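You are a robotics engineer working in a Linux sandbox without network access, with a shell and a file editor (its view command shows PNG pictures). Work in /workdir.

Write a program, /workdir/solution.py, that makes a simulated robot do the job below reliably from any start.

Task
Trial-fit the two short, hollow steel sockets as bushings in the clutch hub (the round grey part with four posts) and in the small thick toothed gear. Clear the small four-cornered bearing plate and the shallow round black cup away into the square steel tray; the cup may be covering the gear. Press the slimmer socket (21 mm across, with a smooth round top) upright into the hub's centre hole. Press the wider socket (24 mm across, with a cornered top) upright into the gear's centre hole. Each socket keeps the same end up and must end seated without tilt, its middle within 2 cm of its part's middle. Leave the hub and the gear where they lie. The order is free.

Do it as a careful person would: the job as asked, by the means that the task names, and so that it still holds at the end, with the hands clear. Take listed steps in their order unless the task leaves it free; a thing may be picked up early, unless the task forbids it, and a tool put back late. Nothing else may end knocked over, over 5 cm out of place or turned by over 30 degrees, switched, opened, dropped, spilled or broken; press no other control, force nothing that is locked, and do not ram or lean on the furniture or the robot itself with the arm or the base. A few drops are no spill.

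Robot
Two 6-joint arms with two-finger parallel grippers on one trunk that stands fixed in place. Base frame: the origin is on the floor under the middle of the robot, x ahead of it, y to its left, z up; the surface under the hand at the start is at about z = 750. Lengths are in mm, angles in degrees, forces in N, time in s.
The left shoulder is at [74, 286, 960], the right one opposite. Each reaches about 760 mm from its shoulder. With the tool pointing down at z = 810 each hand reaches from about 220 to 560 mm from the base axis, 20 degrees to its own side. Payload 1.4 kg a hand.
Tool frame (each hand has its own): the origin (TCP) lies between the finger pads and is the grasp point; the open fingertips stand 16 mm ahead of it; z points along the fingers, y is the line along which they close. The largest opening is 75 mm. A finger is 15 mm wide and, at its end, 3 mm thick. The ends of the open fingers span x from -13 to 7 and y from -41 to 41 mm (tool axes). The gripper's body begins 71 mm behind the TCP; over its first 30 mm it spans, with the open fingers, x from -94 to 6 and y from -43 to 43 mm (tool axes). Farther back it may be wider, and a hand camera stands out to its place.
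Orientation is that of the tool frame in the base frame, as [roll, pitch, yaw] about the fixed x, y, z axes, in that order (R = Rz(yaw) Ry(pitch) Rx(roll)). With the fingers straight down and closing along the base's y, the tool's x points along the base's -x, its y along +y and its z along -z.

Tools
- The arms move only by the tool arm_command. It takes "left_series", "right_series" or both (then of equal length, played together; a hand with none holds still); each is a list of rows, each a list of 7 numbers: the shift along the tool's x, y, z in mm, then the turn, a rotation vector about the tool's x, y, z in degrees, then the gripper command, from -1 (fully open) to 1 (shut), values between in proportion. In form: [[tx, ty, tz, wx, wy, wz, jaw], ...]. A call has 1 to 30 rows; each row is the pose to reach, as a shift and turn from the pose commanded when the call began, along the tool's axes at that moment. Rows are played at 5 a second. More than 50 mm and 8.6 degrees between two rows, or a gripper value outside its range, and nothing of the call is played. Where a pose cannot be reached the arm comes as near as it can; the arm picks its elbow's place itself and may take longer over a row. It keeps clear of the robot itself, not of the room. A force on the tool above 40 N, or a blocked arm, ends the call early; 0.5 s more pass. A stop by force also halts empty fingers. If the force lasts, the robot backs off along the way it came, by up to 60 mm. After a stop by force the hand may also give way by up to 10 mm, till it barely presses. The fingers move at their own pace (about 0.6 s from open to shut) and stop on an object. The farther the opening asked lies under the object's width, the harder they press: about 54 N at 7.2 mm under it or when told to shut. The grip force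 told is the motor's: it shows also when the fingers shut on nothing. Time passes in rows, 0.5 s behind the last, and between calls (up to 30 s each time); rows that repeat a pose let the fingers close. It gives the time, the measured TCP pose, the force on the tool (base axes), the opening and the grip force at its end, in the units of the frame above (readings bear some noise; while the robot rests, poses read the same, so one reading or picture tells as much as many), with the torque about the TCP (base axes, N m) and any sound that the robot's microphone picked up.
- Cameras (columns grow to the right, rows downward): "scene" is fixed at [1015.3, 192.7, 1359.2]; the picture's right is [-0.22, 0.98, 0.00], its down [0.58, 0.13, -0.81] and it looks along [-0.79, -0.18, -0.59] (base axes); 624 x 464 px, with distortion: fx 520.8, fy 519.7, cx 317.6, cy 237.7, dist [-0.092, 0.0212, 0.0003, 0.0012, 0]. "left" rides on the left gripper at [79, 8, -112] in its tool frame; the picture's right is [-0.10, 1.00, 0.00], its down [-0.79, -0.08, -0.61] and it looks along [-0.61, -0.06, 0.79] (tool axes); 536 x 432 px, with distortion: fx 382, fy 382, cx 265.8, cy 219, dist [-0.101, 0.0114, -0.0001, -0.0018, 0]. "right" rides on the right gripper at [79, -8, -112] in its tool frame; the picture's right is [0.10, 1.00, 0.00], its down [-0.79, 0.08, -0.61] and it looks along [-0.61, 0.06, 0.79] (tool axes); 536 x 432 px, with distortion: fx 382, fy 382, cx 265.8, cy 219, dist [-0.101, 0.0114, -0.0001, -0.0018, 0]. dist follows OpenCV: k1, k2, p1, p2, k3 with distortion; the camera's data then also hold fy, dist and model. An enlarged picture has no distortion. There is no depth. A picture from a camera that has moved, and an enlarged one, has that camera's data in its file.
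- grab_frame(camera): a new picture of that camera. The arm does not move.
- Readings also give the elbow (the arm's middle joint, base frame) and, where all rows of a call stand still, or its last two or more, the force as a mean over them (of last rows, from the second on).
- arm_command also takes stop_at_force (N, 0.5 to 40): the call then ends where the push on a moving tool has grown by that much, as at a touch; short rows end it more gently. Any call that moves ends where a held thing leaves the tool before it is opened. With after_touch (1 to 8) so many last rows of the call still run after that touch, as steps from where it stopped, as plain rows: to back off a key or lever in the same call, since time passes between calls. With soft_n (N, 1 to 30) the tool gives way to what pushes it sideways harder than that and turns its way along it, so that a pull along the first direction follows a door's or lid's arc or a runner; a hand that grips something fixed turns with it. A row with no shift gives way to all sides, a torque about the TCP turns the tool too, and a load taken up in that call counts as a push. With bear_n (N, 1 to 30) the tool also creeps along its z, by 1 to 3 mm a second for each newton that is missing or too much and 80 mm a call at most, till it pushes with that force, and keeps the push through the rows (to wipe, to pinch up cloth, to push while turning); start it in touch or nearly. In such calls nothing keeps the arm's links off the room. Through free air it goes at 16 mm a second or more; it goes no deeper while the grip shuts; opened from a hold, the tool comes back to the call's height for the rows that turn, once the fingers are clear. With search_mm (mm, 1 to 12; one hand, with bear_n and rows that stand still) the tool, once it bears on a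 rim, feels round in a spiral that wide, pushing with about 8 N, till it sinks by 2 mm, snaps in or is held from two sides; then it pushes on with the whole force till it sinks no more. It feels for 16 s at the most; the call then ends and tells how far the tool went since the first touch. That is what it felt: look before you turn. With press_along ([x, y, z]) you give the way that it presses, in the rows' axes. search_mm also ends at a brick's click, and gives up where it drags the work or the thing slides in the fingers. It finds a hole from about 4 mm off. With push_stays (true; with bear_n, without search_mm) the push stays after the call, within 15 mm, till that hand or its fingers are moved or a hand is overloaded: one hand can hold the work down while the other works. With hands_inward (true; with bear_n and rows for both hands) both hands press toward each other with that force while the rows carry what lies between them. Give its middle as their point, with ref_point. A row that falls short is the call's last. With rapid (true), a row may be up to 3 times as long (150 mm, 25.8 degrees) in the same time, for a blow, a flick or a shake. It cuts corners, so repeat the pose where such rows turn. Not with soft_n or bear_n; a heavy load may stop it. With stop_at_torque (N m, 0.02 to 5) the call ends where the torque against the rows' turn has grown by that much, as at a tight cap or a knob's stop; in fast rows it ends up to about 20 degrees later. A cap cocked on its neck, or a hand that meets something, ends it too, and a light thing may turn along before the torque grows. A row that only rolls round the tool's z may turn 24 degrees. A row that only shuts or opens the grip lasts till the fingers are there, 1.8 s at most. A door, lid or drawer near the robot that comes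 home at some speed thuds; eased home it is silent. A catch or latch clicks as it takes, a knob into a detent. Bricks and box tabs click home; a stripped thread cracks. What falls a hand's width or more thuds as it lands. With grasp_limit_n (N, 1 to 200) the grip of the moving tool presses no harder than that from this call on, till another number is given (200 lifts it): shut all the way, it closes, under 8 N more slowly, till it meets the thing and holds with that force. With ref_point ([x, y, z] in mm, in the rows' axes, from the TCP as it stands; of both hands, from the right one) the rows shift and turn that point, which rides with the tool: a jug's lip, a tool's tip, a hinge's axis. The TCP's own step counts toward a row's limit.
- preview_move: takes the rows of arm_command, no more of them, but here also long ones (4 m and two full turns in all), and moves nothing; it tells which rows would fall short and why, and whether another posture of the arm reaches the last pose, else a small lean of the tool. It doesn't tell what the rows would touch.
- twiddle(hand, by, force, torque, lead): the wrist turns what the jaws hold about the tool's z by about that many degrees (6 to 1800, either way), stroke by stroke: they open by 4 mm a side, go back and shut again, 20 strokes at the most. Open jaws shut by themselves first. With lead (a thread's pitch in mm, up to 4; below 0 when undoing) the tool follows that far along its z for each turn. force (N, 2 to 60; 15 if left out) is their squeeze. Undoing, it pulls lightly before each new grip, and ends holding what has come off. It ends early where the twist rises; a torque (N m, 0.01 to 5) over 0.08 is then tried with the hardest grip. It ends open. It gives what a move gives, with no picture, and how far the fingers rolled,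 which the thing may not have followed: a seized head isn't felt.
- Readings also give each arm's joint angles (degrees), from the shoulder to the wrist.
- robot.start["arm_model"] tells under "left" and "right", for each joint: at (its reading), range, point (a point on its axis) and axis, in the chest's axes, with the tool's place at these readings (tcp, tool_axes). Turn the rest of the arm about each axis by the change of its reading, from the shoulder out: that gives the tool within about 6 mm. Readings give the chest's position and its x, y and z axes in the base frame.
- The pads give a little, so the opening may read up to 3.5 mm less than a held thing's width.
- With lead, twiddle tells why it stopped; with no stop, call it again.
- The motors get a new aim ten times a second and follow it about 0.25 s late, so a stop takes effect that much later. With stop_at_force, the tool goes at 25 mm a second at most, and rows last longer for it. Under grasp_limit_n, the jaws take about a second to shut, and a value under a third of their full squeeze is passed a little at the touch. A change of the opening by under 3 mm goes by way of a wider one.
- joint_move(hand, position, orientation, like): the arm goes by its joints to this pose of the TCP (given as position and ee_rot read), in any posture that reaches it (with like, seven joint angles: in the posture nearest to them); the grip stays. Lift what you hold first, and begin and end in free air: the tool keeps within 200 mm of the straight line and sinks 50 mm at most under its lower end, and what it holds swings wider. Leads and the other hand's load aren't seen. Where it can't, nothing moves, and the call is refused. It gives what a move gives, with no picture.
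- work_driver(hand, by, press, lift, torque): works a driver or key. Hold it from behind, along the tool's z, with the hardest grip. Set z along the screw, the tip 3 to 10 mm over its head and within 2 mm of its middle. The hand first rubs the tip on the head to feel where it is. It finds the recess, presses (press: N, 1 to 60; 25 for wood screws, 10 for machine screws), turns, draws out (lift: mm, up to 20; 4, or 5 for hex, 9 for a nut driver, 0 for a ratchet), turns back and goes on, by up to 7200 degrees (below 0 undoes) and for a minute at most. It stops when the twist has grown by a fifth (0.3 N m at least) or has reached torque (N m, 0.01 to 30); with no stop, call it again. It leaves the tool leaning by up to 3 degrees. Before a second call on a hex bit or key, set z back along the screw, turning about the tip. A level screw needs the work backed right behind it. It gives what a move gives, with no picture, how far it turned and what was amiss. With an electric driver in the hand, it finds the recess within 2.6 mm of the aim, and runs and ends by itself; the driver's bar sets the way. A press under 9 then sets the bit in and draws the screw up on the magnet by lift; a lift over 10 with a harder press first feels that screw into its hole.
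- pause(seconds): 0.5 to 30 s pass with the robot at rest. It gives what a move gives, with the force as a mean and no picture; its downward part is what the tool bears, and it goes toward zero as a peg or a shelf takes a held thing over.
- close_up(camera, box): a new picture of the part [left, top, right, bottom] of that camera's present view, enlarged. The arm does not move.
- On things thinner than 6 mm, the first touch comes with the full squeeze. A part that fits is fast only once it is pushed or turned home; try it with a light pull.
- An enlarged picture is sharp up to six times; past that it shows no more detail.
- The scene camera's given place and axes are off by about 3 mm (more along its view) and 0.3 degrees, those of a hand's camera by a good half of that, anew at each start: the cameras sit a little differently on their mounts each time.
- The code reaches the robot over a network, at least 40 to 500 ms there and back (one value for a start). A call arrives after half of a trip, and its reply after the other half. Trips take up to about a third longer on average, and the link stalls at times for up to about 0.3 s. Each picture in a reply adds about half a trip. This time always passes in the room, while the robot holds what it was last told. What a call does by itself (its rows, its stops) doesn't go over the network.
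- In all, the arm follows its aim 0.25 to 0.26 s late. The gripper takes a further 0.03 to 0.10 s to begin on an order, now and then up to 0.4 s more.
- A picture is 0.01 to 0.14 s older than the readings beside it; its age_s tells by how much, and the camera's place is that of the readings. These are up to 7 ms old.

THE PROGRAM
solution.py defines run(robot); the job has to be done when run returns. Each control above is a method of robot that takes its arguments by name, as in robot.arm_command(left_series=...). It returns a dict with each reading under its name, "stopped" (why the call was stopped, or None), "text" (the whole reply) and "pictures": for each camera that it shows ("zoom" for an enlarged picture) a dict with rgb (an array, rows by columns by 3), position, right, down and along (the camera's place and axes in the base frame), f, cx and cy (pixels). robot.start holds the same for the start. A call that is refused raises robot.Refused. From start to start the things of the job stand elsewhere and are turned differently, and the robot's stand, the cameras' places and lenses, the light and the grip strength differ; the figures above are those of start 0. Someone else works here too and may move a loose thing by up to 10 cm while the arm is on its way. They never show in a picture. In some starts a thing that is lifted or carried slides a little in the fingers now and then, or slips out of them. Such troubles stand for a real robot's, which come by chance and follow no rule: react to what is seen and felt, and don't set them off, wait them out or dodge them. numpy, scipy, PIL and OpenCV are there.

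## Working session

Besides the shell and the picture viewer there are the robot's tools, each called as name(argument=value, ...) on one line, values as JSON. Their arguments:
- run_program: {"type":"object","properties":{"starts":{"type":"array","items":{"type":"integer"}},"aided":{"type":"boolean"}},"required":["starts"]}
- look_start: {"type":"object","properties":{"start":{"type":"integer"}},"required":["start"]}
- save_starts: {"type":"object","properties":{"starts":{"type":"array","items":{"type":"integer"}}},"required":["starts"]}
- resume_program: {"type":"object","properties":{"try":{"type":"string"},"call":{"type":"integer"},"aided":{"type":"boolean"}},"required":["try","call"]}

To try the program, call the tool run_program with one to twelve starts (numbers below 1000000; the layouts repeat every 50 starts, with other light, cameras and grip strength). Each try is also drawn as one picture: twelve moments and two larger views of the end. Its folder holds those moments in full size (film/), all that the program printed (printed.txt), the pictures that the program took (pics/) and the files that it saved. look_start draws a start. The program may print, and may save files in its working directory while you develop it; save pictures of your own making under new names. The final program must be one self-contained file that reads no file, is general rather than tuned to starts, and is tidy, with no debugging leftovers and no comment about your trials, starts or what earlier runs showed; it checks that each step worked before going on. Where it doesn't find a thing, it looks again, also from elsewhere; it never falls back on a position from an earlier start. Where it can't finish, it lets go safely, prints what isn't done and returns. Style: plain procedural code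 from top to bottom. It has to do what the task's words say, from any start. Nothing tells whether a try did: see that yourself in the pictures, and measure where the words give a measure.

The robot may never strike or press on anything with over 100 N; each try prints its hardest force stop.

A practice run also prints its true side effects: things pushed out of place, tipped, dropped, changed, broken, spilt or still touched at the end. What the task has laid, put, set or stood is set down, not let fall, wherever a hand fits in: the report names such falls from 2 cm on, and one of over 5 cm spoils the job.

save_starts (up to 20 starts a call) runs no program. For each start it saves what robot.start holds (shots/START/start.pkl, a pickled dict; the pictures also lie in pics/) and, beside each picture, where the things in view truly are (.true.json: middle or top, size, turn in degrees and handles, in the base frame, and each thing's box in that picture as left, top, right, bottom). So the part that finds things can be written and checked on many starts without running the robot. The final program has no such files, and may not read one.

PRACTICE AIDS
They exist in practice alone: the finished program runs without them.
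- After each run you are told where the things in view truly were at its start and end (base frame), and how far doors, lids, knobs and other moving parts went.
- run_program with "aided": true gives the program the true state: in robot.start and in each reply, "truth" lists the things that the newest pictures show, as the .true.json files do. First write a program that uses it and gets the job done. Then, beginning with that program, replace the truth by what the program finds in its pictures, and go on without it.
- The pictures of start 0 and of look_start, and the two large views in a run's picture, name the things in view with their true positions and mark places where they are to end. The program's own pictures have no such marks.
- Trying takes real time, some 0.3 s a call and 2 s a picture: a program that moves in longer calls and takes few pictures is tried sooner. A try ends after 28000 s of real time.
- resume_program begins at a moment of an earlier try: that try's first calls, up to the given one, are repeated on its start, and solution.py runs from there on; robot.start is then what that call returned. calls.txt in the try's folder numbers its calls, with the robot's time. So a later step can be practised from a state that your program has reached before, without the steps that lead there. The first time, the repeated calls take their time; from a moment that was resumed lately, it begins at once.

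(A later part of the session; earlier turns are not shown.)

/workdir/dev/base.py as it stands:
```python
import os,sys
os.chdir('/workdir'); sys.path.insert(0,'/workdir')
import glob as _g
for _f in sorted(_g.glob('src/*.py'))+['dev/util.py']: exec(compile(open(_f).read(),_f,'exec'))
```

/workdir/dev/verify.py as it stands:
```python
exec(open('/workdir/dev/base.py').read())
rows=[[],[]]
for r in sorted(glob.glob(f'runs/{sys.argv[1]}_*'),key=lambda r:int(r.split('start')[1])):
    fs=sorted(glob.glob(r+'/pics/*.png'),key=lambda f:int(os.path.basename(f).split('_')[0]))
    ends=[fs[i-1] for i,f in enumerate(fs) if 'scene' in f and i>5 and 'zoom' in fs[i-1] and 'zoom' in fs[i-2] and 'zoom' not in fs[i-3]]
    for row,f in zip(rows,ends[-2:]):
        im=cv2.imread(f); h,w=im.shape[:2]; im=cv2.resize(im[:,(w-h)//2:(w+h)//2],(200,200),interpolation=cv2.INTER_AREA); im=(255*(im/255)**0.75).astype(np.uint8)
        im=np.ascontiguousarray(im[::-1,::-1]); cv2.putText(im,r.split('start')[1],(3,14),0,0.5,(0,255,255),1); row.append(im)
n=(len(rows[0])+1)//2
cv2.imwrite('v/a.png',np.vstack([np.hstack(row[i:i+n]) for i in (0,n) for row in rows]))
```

View /workdir/v/a.png

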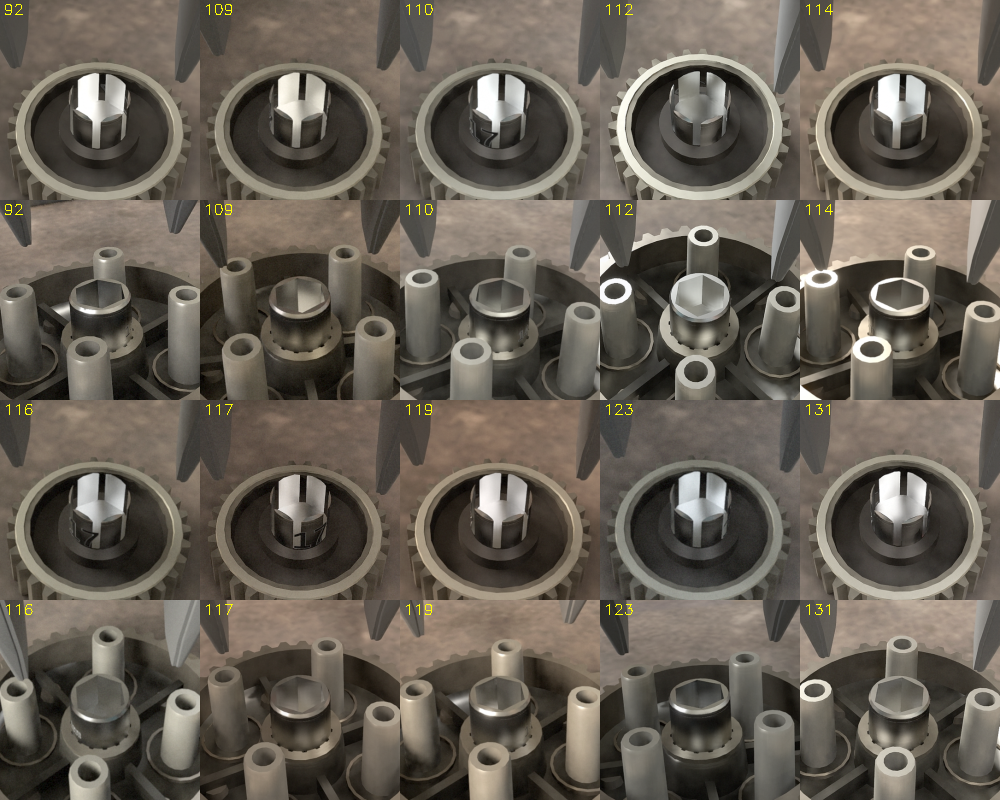

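run_program(starts=[215,218,220,221,224,225,226,227,229,230,234,236])

```text
start 215: the program ran to its end; ended at 521 s after 357 calls; force stops 0; side effects: none; picture: runs/054_start215/film.png
truly, at the start (base frame, mm): clutch lifter plate middle [600.0, -31.0, 756.0], turned -90.0 degrees; steel soaking tray middle [366.0, 197.0, 770.0], turned 26.0 degrees; socket middle [309.0, 56.0, 764.0], turned -66.0 degrees; clutch hub middle [510.0, -20.0, 766.0], turned -90.0 degrees; oil spinner cup middle [410.0, -160.0, 772.0], turned -90.0 degrees; socket middle [382.0, -345.0, 764.0], turned -145.0 degrees; primary drive gear middle [410.0, -160.0, 757.0], turned -90.0 degrees; wire brush middle [315.0, -520.0, 770.0], turned 88.0 degrees; blue plastic scraper middle [424.0, -494.0, 761.0], turned 85.0 degrees; used clutch spring middle [638.0, -157.0, 762.0], turned -123.0 degrees; used clutch spring middle [648.0, -141.0, 762.0], turned -123.0 degrees; used clutch spring middle [658.0, -125.0, 762.0], turned -123.0 degrees; used clutch spring middle [690.0, -127.0, 770.0], turned -90.0 degrees; black side panel middle [703.0, -199.0, 762.0], turned -90.0 degrees; low round stool middle [616.0, 303.0, 833.0], turned -90.0 degrees
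truly, at the end (base frame, mm): clutch lifter plate middle [406.0, 176.0, 760.0], turned -94.0 degrees; steel soaking tray middle [366.0, 197.0, 770.0], turned 26.0 degrees; socket middle [509.0, -19.0, 768.0], turned -88.0 degrees; clutch hub middle [509.0, -19.0, 766.0], turned -88.0 degrees; oil spinner cup middle [333.0, 181.0, 761.0], turned -66.0 degrees; socket middle [410.0, -159.0, 765.0], turned -120.0 degrees; primary drive gear middle [410.0, -159.0, 757.0], turned -89.0 degrees; wire brush middle [315.0, -520.0, 770.0], turned 88.0 degrees; blue plastic scraper middle [424.0, -494.0, 761.0], turned 85.0 degrees; oily grey rag middle [340.0, -800.0, 758.0], its own corners [[401.0, -723.0, 751.0], [435.0, -812.0, 751.0], [311.0, -906.0, 751.0], [251.0, -789.0, 749.0]], 72% lying open
All done.

start 218: the program ran to its end; ended at 593 s after 366 calls; force stops 0; side effects: none; picture: runs/054_start218/film.png
truly, at the start (base frame, mm): clutch lifter plate middle [650.0, 69.0, 756.0], turned -90.0 degrees; steel soaking tray middle [384.0, 276.0, 770.0], turned 15.0 degrees; socket middle [428.0, 29.0, 764.0], turned 17.0 degrees; clutch hub middle [535.0, 94.0, 766.0], turned -85.0 degrees; oil spinner cup middle [460.0, -60.0, 772.0], turned -90.0 degrees; socket middle [448.0, -252.0, 764.0], turned 127.0 degrees; primary drive gear middle [460.0, -60.0, 757.0], turned -90.0 degrees; wire brush middle [365.0, -420.0, 770.0], turned 88.0 degrees; blue plastic scraper middle [474.0, -394.0, 761.0], turned 85.0 degrees; used clutch spring middle [688.0, -57.0, 762.0], turned -123.0 degrees
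truly, at the end (base frame, mm): clutch lifter plate middle [358.0, 232.0, 760.0], turned -35.0 degrees; steel soaking tray middle [384.0, 276.0, 770.0], turned 15.0 degrees; socket middle [536.0, 94.0, 768.0], turned 50.0 degrees; clutch hub middle [536.0, 94.0, 766.0], turned -85.0 degrees; oil spinner cup middle [417.0, 286.0, 761.0], turned -50.0 degrees; socket middle [461.0, -61.0, 765.0], turned 130.0 degrees; primary drive gear middle [461.0, -61.0, 757.0], turned -91.0 degrees; wire brush middle [365.0, -420.0, 770.0], turned 88.0 degrees; oily grey rag middle [390.0, -700.0, 758.0], its own corners [[451.0, -623.0, 751.0], [485.0, -712.0, 751.0], [361.0, -806.0, 751.0], [301.0, -689.0, 749.0]], 72% lying open; blue plastic scraper middle [474.0, -394.0, 761.0], turned 85.0 degrees
Starting over: the plate is not where it was thought to be
All done.

start 220: the program ran to its end; ended at 619 s after 357 calls; force stops 0; side effects: none; picture: runs/054_start220/film.png
truly, at the start (base frame, mm): clutch lifter plate middle [650.0, -31.0, 756.0], turned -90.0 degrees; steel soaking tray middle [431.0, 262.0, 770.0], turned 80.0 degrees; socket middle [399.0, -161.0, 764.0], turned 39.0 degrees; clutch hub middle [469.0, 3.0, 766.0], turned 21.0 degrees; oil spinner cup middle [460.0, -160.0, 772.0], turned -90.0 degrees; socket middle [543.0, -240.0, 764.0], turned 45.0 degrees; primary drive gear middle [460.0, -160.0, 757.0], turned -90.0 degrees; wire brush middle [365.0, -520.0, 770.0], turned 88.0 degrees; low round stool middle [666.0, 303.0, 833.0], turned -90.0 degrees
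truly, at the end (base frame, mm): clutch lifter plate middle [388.0, 230.0, 760.0], turned -36.0 degrees; steel soaking tray middle [431.0, 262.0, 770.0], turned 80.0 degrees; socket middle [470.0, 2.0, 768.0], turned 22.0 degrees; clutch hub middle [470.0, 2.0, 766.0], turned 22.0 degrees; oil spinner cup middle [464.0, 257.0, 761.0], turned -47.0 degrees; socket middle [461.0, -160.0, 765.0], turned 59.0 degrees; primary drive gear middle [460.0, -160.0, 757.0], turned -88.0 degrees; wire brush middle [365.0, -520.0, 770.0], turned 88.0 degrees; blue plastic scraper middle [474.0, -494.0, 761.0], turned 85.0 degrees; oily grey rag middle [390.0, -800.0, 758.0], its own corners [[451.0, -723.0, 751.0], [485.0, -812.0, 751.0], [361.0, -906.0, 751.0], [301.0, -789.0, 749.0]], 72% lying open
All done.

start 221: the program ran to its end; ended at 534 s after 354 calls; force stops 0; side effects: none; picture: runs/054_start221/film.png
truly, at the start (base frame, mm): clutch lifter plate middle [650.0, -31.0, 756.0], turned -90.0 degrees; steel soaking tray middle [378.0, 212.0, 770.0], turned 5.0 degrees; socket middle [399.0, -18.0, 764.0], turned -122.0 degrees; clutch hub middle [560.0, -20.0, 766.0], turned -90.0 degrees; oil spinner cup middle [460.0, -160.0, 772.0], turned -90.0 degrees; socket middle [398.0, -323.0, 764.0], turned -70.0 degrees; primary drive gear middle [460.0, -160.0, 757.0], turned -90.0 degrees; low round stool middle [666.0, 303.0, 833.0], turned -90.0 degrees; wire brush middle [365.0, -520.0, 770.0], turned 88.0 degrees
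truly, at the end (base frame, mm): clutch lifter plate middle [373.0, 247.0, 760.0], turned -96.0 degrees; steel soaking tray middle [378.0, 212.0, 770.0], turned 5.0 degrees; socket middle [559.0, -19.0, 768.0], turned -137.0 degrees; clutch hub middle [559.0, -19.0, 766.0], turned -92.0 degrees; oil spinner cup middle [382.0, 175.0, 761.0], turned -23.0 degrees; socket middle [460.0, -160.0, 765.0], turned -57.0 degrees; primary drive gear middle [461.0, -160.0, 757.0], turned -89.0 degrees; wire brush middle [365.0, -520.0, 770.0], turned 88.0 degrees; blue plastic scraper middle [474.0, -494.0, 761.0], turned 85.0 degrees; oily grey rag middle [390.0, -800.0, 758.0], its own corners [[451.0, -723.0, 751.0], [485.0, -812.0, 751.0], [361.0, -906.0, 751.0], [301.0, -789.0, 749.0]], 72% lying open
All done.

start 224: the program ran to its end; ended at 498 s after 349 calls; force stops 0; side effects: none; picture: runs/054_start224/film.png
truly, at the start (base frame, mm): clutch lifter plate middle [600.0, -31.0, 756.0], turned -90.0 degrees; steel soaking tray middle [356.0, 229.0, 770.0], turned 153.0 degrees; socket middle [335.0, -11.0, 764.0], turned -36.0 degrees; clutch hub middle [510.0, -20.0, 766.0], turned -90.0 degrees; oil spinner cup middle [410.0, -160.0, 772.0], turned -90.0 degrees; socket middle [386.0, -305.0, 764.0], turned 118.0 degrees; primary drive gear middle [410.0, -160.0, 757.0], turned -90.0 degrees; wire brush middle [315.0, -520.0, 770.0], turned 88.0 degrees; used clutch spring middle [638.0, -157.0, 762.0], turned -123.0 degrees; used clutch spring middle [648.0, -141.0, 762.0], turned -123.0 degrees; used clutch spring middle [658.0, -125.0, 762.0], turned -123.0 degrees
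truly, at the end (base frame, mm): clutch lifter plate middle [340.0, 277.0, 760.0], turned -49.0 degrees; steel soaking tray middle [356.0, 229.0, 770.0], turned 153.0 degrees; socket middle [509.0, -21.0, 768.0], turned -45.0 degrees; clutch hub middle [509.0, -21.0, 766.0], turned -90.0 degrees; oil spinner cup middle [339.0, 196.0, 761.0], turned -51.0 degrees; socket middle [410.0, -161.0, 765.0], turned 121.0 degrees; primary drive gear middle [411.0, -161.0, 757.0], turned -91.0 degrees; wire brush middle [315.0, -520.0, 770.0], turned 88.0 degrees; blue plastic scraper middle [424.0, -494.0, 761.0], turned 85.0 degrees; oily grey rag middle [340.0, -800.0, 758.0], its own corners [[401.0, -723.0, 751.0], [435.0, -812.0, 751.0], [311.0, -906.0, 751.0], [251.0, -789.0, 749.0]], 72% lying open
Starting over: the wide socket is not as it was thought to be
All done.

start 225: the program ran to its end; ended at 785 s after 407 calls; force stops 0; side effects: none; picture: runs/054_start225/film.png
truly, at the start (base frame, mm): clutch lifter plate middle [700.0, 19.0, 756.0], turned -90.0 degrees; steel soaking tray middle [449.0, 287.0, 770.0], turned 29.0 degrees; socket middle [394.0, 140.0, 764.0], turned 155.0 degrees; clutch hub middle [505.0, 55.0, 766.0], turned 176.0 degrees; oil spinner cup middle [510.0, -110.0, 772.0], turned -90.0 degrees; socket middle [533.0, -293.0, 764.0], turned -35.0 degrees; primary drive gear middle [510.0, -110.0, 757.0], turned -90.0 degrees; wire brush middle [415.0, -470.0, 770.0], turned 88.0 degrees
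truly, at the end (base frame, mm): clutch lifter plate middle [432.0, 238.0, 760.0], turned -51.0 degrees; steel soaking tray middle [449.0, 287.0, 770.0], turned 29.0 degrees; socket middle [504.0, 54.0, 768.0], turned 132.0 degrees; clutch hub middle [504.0, 54.0, 766.0], turned 177.0 degrees; oil spinner cup middle [478.0, 304.0, 761.0], turned -48.0 degrees; socket middle [517.0, -109.0, 765.0], turned -28.0 degrees; primary drive gear middle [517.0, -109.0, 757.0], turned -86.0 degrees; wire brush middle [415.0, -470.0, 770.0], turned 88.0 degrees; oily grey rag middle [440.0, -750.0, 758.0], its own corners [[501.0, -673.0, 751.0], [536.0, -762.0, 751.0], [411.0, -856.0, 751.0], [351.0, -739.0, 749.0]], 72% lying open
All done.

start 226: the program ran to its end; ended at 661 s after 348 calls; force stops 0; side effects: none; picture: runs/054_start226/film.png
truly, at the start (base frame, mm): clutch lifter plate middle [550.0, 19.0, 756.0], turned -90.0 degrees; steel soaking tray middle [333.0, 207.0, 770.0], turned 104.0 degrees; socket middle [348.0, -53.0, 764.0], turned 15.0 degrees; clutch hub middle [460.0, 30.0, 766.0], turned -90.0 degrees; oil spinner cup middle [360.0, -110.0, 772.0], turned -90.0 degrees; socket middle [279.0, -75.0, 764.0], turned -176.0 degrees; primary drive gear middle [360.0, -110.0, 757.0], turned -90.0 degrees; used clutch spring middle [588.0, -107.0, 762.0], turned -123.0 degrees; used clutch spring middle [598.0, -91.0, 762.0], turned -123.0 degrees; used clutch spring middle [608.0, -75.0, 762.0], turned -123.0 degrees; small nut middle [604.0, 193.0, 752.0], turned -80.0 degrees; low round stool middle [565.0, 353.0, 833.0], turned -90.0 degrees; used clutch spring middle [640.0, -77.0, 770.0], turned -90.0 degrees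; socket extension bar middle [644.0, 53.0, 763.0], turned -90.0 degrees; black side panel middle [653.0, -149.0, 762.0], turned -90.0 degrees; blue plastic scraper middle [374.0, -444.0, 761.0], turned 85.0 degrees
truly, at the end (base frame, mm): clutch lifter plate middle [306.0, 162.0, 760.0], turned -61.0 degrees; steel soaking tray middle [333.0, 207.0, 770.0], turned 104.0 degrees; socket middle [459.0, 29.0, 768.0], turned 1.0 degrees; clutch hub middle [459.0, 29.0, 766.0], turned -89.0 degrees; oil spinner cup middle [367.0, 217.0, 761.0], turned -36.0 degrees; socket middle [360.0, -110.0, 765.0], turned 133.0 degrees; primary drive gear middle [360.0, -110.0, 757.0], turned -90.0 degrees; wire brush middle [265.0, -470.0, 770.0], turned 88.0 degrees; oily grey rag middle [290.0, -750.0, 758.0], its own corners [[351.0, -673.0, 751.0], [386.0, -762.0, 751.0], [261.0, -856.0, 751.0], [201.0, -739.0, 749.0]], 72% lying open; blue plastic scraper middle [374.0, -444.0, 761.0], turned 85.0 degrees
All done.

start 227: the program ran to its end; ended at 557 s after 363 calls; force stops 0; side effects: none; picture: runs/054_start227/film.png
truly, at the start (base frame, mm): clutch lifter plate middle [650.0, -31.0, 756.0], turned -90.0 degrees; steel soaking tray middle [419.0, 166.0, 770.0], turned 152.0 degrees; socket middle [326.0, -115.0, 764.0], turned 154.0 degrees; clutch hub middle [560.0, -20.0, 766.0], turned -90.0 degrees; oil spinner cup middle [460.0, -160.0, 772.0], turned -90.0 degrees; socket middle [343.0, -162.0, 764.0], turned -67.0 degrees; primary drive gear middle [460.0, -160.0, 757.0], turned -90.0 degrees; wire brush middle [365.0, -520.0, 770.0], turned 88.0 degrees; low round stool middle [666.0, 303.0, 833.0], turned -90.0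 degrees; used clutch spring middle [688.0, -157.0, 762.0], turned -123.0 degrees
truly, at the end (base frame, mm): clutch lifter plate middle [405.0, 219.0, 760.0], turned -42.0 degrees; steel soaking tray middle [419.0, 166.0, 770.0], turned 152.0 degrees; socket middle [556.0, -31.0, 768.0], turned -135.0 degrees; clutch hub middle [556.0, -31.0, 766.0], turned -90.0 degrees; oil spinner cup middle [403.0, 136.0, 761.0], turned -57.0 degrees; socket middle [461.0, -160.0, 765.0], turned -62.0 degrees; primary drive gear middle [461.0, -160.0, 757.0], turned -90.0 degrees; wire brush middle [365.0, -520.0, 770.0], turned 88.0 degrees; oily grey rag middle [390.0, -800.0, 758.0], its own corners [[451.0, -723.0, 751.0], [485.0, -812.0, 751.0], [361.0, -906.0, 751.0], [301.0, -789.0, 749.0]], 72% lying open; blue plastic scraper middle [474.0, -494.0, 761.0], turned 85.0 degrees
All done.

start 229: the program ran to its end; ended at 586 s after 388 calls; force stops 0; side effects: none; picture: runs/054_start229/film.png
truly, at the start (base frame, mm): clutch lifter plate middle [650.0, -31.0, 756.0], turned -90.0 degrees; steel soaking tray middle [427.0, 250.0, 770.0], turned -79.0 degrees; socket middle [319.0, 21.0, 764.0], turned 13.0 degrees; clutch hub middle [560.0, -20.0, 766.0], turned -90.0 degrees; oil spinner cup middle [460.0, -160.0, 772.0], turned -90.0 degrees; socket middle [378.0, -179.0, 764.0], turned 30.0 degrees; primary drive gear middle [460.0, -160.0, 757.0], turned -90.0 degrees; wire brush middle [365.0, -520.0, 770.0], turned 88.0 degrees; low round stool middle [666.0, 303.0, 833.0], turned -90.0 degrees; used clutch spring middle [688.0, -157.0, 762.0], turned -123.0 degrees; used clutch spring middle [698.0, -141.0, 762.0],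 turned -123.0 degrees
truly, at the end (base frame, mm): clutch lifter plate middle [396.0, 206.0, 760.0], turned -84.0 degrees; steel soaking tray middle [427.0, 250.0, 770.0], turned -79.0 degrees; socket middle [561.0, -23.0, 768.0], turned -46.0 degrees; clutch hub middle [561.0, -23.0, 766.0], turned -91.0 degrees; oil spinner cup middle [461.0, 258.0, 761.0], turned -48.0 degrees; socket middle [461.0, -160.0, 765.0], turned 3.0 degrees; primary drive gear middle [461.0, -160.0, 757.0], turned -93.0 degrees; wire brush middle [365.0, -520.0, 770.0], turned 88.0 degrees; blue plastic scraper middle [474.0, -494.0, 761.0], turned 85.0 degrees; oily grey rag middle [390.0, -800.0, 758.0], its own corners [[451.0, -723.0, 751.0], [485.0, -812.0, 751.0], [361.0, -906.0, 751.0], [301.0, -789.0, 749.0]], 72% lying open
Starting over: the plate is not where it was thought to be
All done.

start 230: the program ran to its end; ended at 579 s after 361 calls; force stops 0; side effects: none; picture: runs/054_start230/film.png
truly, at the start (base frame, mm): clutch lifter plate middle [650.0, 19.0, 756.0], turned -90.0 degrees; steel soaking tray middle [401.0, 214.0, 770.0], turned -169.0 degrees; socket middle [453.0, -51.0, 764.0], turned -7.0 degrees; clutch hub middle [560.0, 30.0, 766.0], turned -90.0 degrees; oil spinner cup middle [460.0, -110.0, 772.0], turned -90.0 degrees; socket middle [453.0, -257.0, 764.0], turned 160.0 degrees; primary drive gear middle [460.0, -110.0, 757.0], turned -90.0 degrees; wire brush middle [365.0, -470.0, 770.0], turned 88.0 degrees; blue plastic scraper middle [474.0, -444.0, 761.0], turned 85.0 degrees; low round stool middle [666.0, 353.0, 833.0], turned -90.0 degrees; used clutch spring middle [688.0, -107.0, 762.0], turned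 -123.0 degrees
truly, at the end (base frame, mm): clutch lifter plate middle [371.0, 173.0, 760.0], turned -57.0 degrees; steel soaking tray middle [401.0, 214.0, 770.0], turned -169.0 degrees; socket middle [558.0, 28.0, 768.0], turned 47.0 degrees; clutch hub middle [558.0, 28.0, 766.0], turned -88.0 degrees; oil spinner cup middle [421.0, 249.0, 761.0], turned -57.0 degrees; socket middle [461.0, -108.0, 765.0], turned -170.0 degrees; primary drive gear middle [461.0, -108.0, 757.0], turned -94.0 degrees; wire brush middle [365.0, -470.0, 770.0], turned 88.0 degrees; oily grey rag middle [390.0, -750.0, 758.0], its own corners [[451.0, -673.0, 751.0], [485.0, -762.0, 751.0], [361.0, -856.0, 751.0], [301.0, -739.0, 749.0]], 72% lying open; blue plastic scraper middle [474.0, -444.0, 761.0], turned 85.0 degrees
All done.

start 234: the program ran to its end; ended at 644 s after 375 calls; force stops 0; side effects: none; picture: runs/054_start234/film.png
truly, at the start (base frame, mm): clutch lifter plate middle [650.0, -31.0, 756.0], turned -90.0 degrees; steel soaking tray middle [430.0, 230.0, 770.0], turned 154.0 degrees; socket middle [357.0, -32.0, 764.0], turned -38.0 degrees; clutch hub middle [466.0, -43.0, 766.0], turned -96.0 degrees; oil spinner cup middle [460.0, -160.0, 772.0], turned -90.0 degrees; socket middle [423.0, -268.0, 764.0], turned -2.0 degrees; primary drive gear middle [460.0, -160.0, 757.0], turned -90.0 degrees; wire brush middle [365.0, -520.0, 770.0], turned 88.0 degrees; used clutch spring middle [688.0, -157.0, 762.0], turned -123.0 degrees
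truly, at the end (base frame, mm): clutch lifter plate middle [397.0, 244.0, 760.0], turned -53.0 degrees; steel soaking tray middle [430.0, 230.0, 770.0], turned 154.0 degrees; socket middle [466.0, -42.0, 768.0], turned -6.0 degrees; clutch hub middle [466.0, -42.0, 766.0], turned -96.0 degrees; oil spinner cup middle [461.0, 215.0, 761.0], turned -50.0 degrees; socket middle [461.0, -162.0, 765.0], turned 3.0 degrees; primary drive gear middle [461.0, -161.0, 757.0], turned -91.0 degrees; wire brush middle [365.0, -520.0, 770.0], turned 88.0 degrees; oily grey rag middle [390.0, -800.0, 758.0], its own corners [[451.0, -723.0, 751.0], [485.0, -812.0, 751.0], [361.0, -906.0, 751.0], [301.0, -789.0, 749.0]], 72% lying open; blue plastic scraper middle [474.0, -494.0, 761.0], turned 85.0 degrees
Starting over: the left arm was stopped: stopped in row 6 (left hand): the held thing left the tool; the commanded pose is now the measured one
All done.

start 236: the program ran to its end; ended at 562 s after 339 calls; force stops 0; side effects: none; picture: runs/054_start236/film.png
truly, at the start (base frame, mm): clutch lifter plate middle [650.0, -31.0, 756.0], turned -90.0 degrees; steel soaking tray middle [435.0, 156.0, 770.0], turned -77.0 degrees; socket middle [343.0, -50.0, 764.0], turned -83.0 degrees; clutch hub middle [453.0, -32.0, 766.0], turned -175.0 degrees; oil spinner cup middle [460.0, -160.0, 772.0], turned -90.0 degrees; socket middle [395.0, -117.0, 764.0], turned -88.0 degrees; primary drive gear middle [460.0, -160.0, 757.0], turned -90.0 degrees; wire brush middle [365.0, -520.0, 770.0], turned 88.0 degrees; low round stool middle [666.0, 303.0, 833.0], turned -90.0 degrees; used clutch spring middle [688.0, -157.0, 762.0], turned -123.0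 degrees
truly, at the end (base frame, mm): clutch lifter plate middle [388.0, 181.0, 760.0], turned -88.0 degrees; steel soaking tray middle [435.0, 156.0, 770.0], turned -77.0 degrees; socket middle [453.0, -32.0, 768.0], turned -85.0 degrees; clutch hub middle [453.0, -32.0, 766.0], turned -175.0 degrees; oil spinner cup middle [470.0, 166.0, 761.0], turned -58.0 degrees; socket middle [461.0, -160.0, 765.0], turned -111.0 degrees; primary drive gear middle [461.0, -160.0, 757.0], turned -92.0 degrees; wire brush middle [365.0, -520.0, 770.0], turned 88.0 degrees; blue plastic scraper middle [474.0, -494.0, 761.0], turned 85.0 degrees; oily grey rag middle [390.0, -800.0, 758.0], its own corners [[451.0, -723.0, 751.0], [485.0, -812.0, 751.0], [361.0, -906.0, 751.0], [301.0, -789.0, 749.0]], 72% lying open
All done.
```

```bash
cd /workdir && sed -i 's/(200,200)/(150,150)/' dev/verify.py && python dev/verify.py 054 && python - <<'E'
import cv2,glob,os,numpy as np
fs=sorted(glob.glob('/workdir/runs/054_start234/pics/*.png'),key=lambda f:int(os.path.basename(f).split('_')[0]))
ends=[fs[i-1] for i,f in enumerate(fs) if 'scene' in f and i>10]
ims=[]
for f in ends[:5]:
    im=cv2.resize(cv2.imread(f),(180,145),interpolation=cv2.INTER_AREA); cv2.putText(im,os.path.basename(f)[:-4],(3,14),0,0.5,(0,255,255),1); ims.append(im)
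cv2.imwrite('/workdir/v/a.png',np.vstack([cv2.imread('/workdir/v/a.png'),np.hstack(ims)]))
E
md5sum solution.py runs/054_start234/solution.py; python -m pyflakes solution.py; grep -niE "trial|start [0-9]|debug|earlier|practice|todo" solution.py
```

```text
a5e5198f58d99186e8a35b08ecb69211  solution.py
a5e5198f58d99186e8a35b08ecb69211  runs/054_start234/solution.py
python3.13: No module named pyflakes
```

View /workdir/v/a.png

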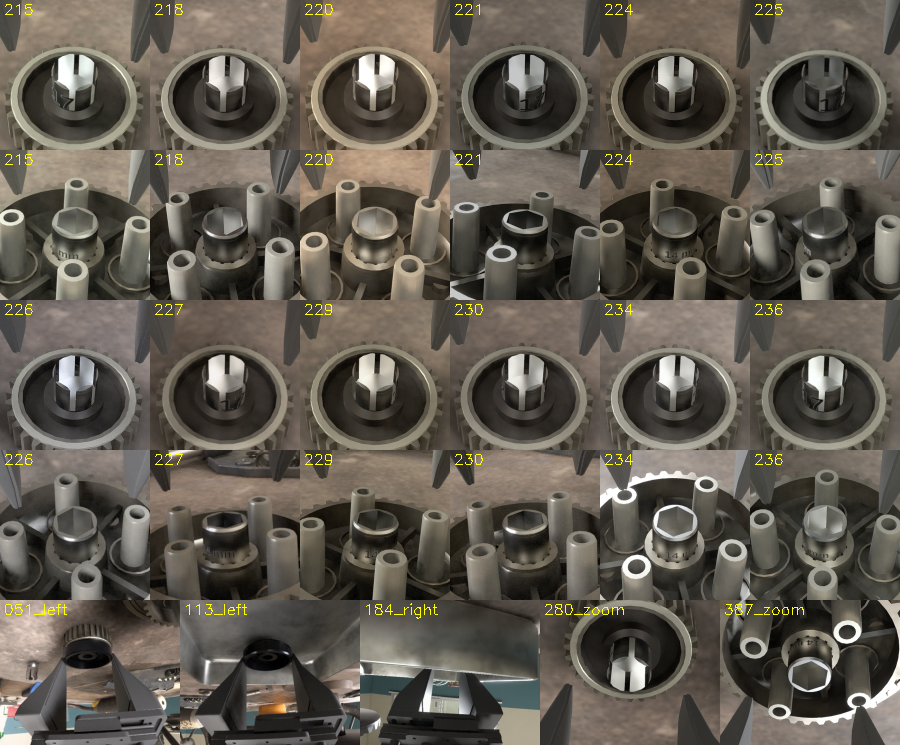

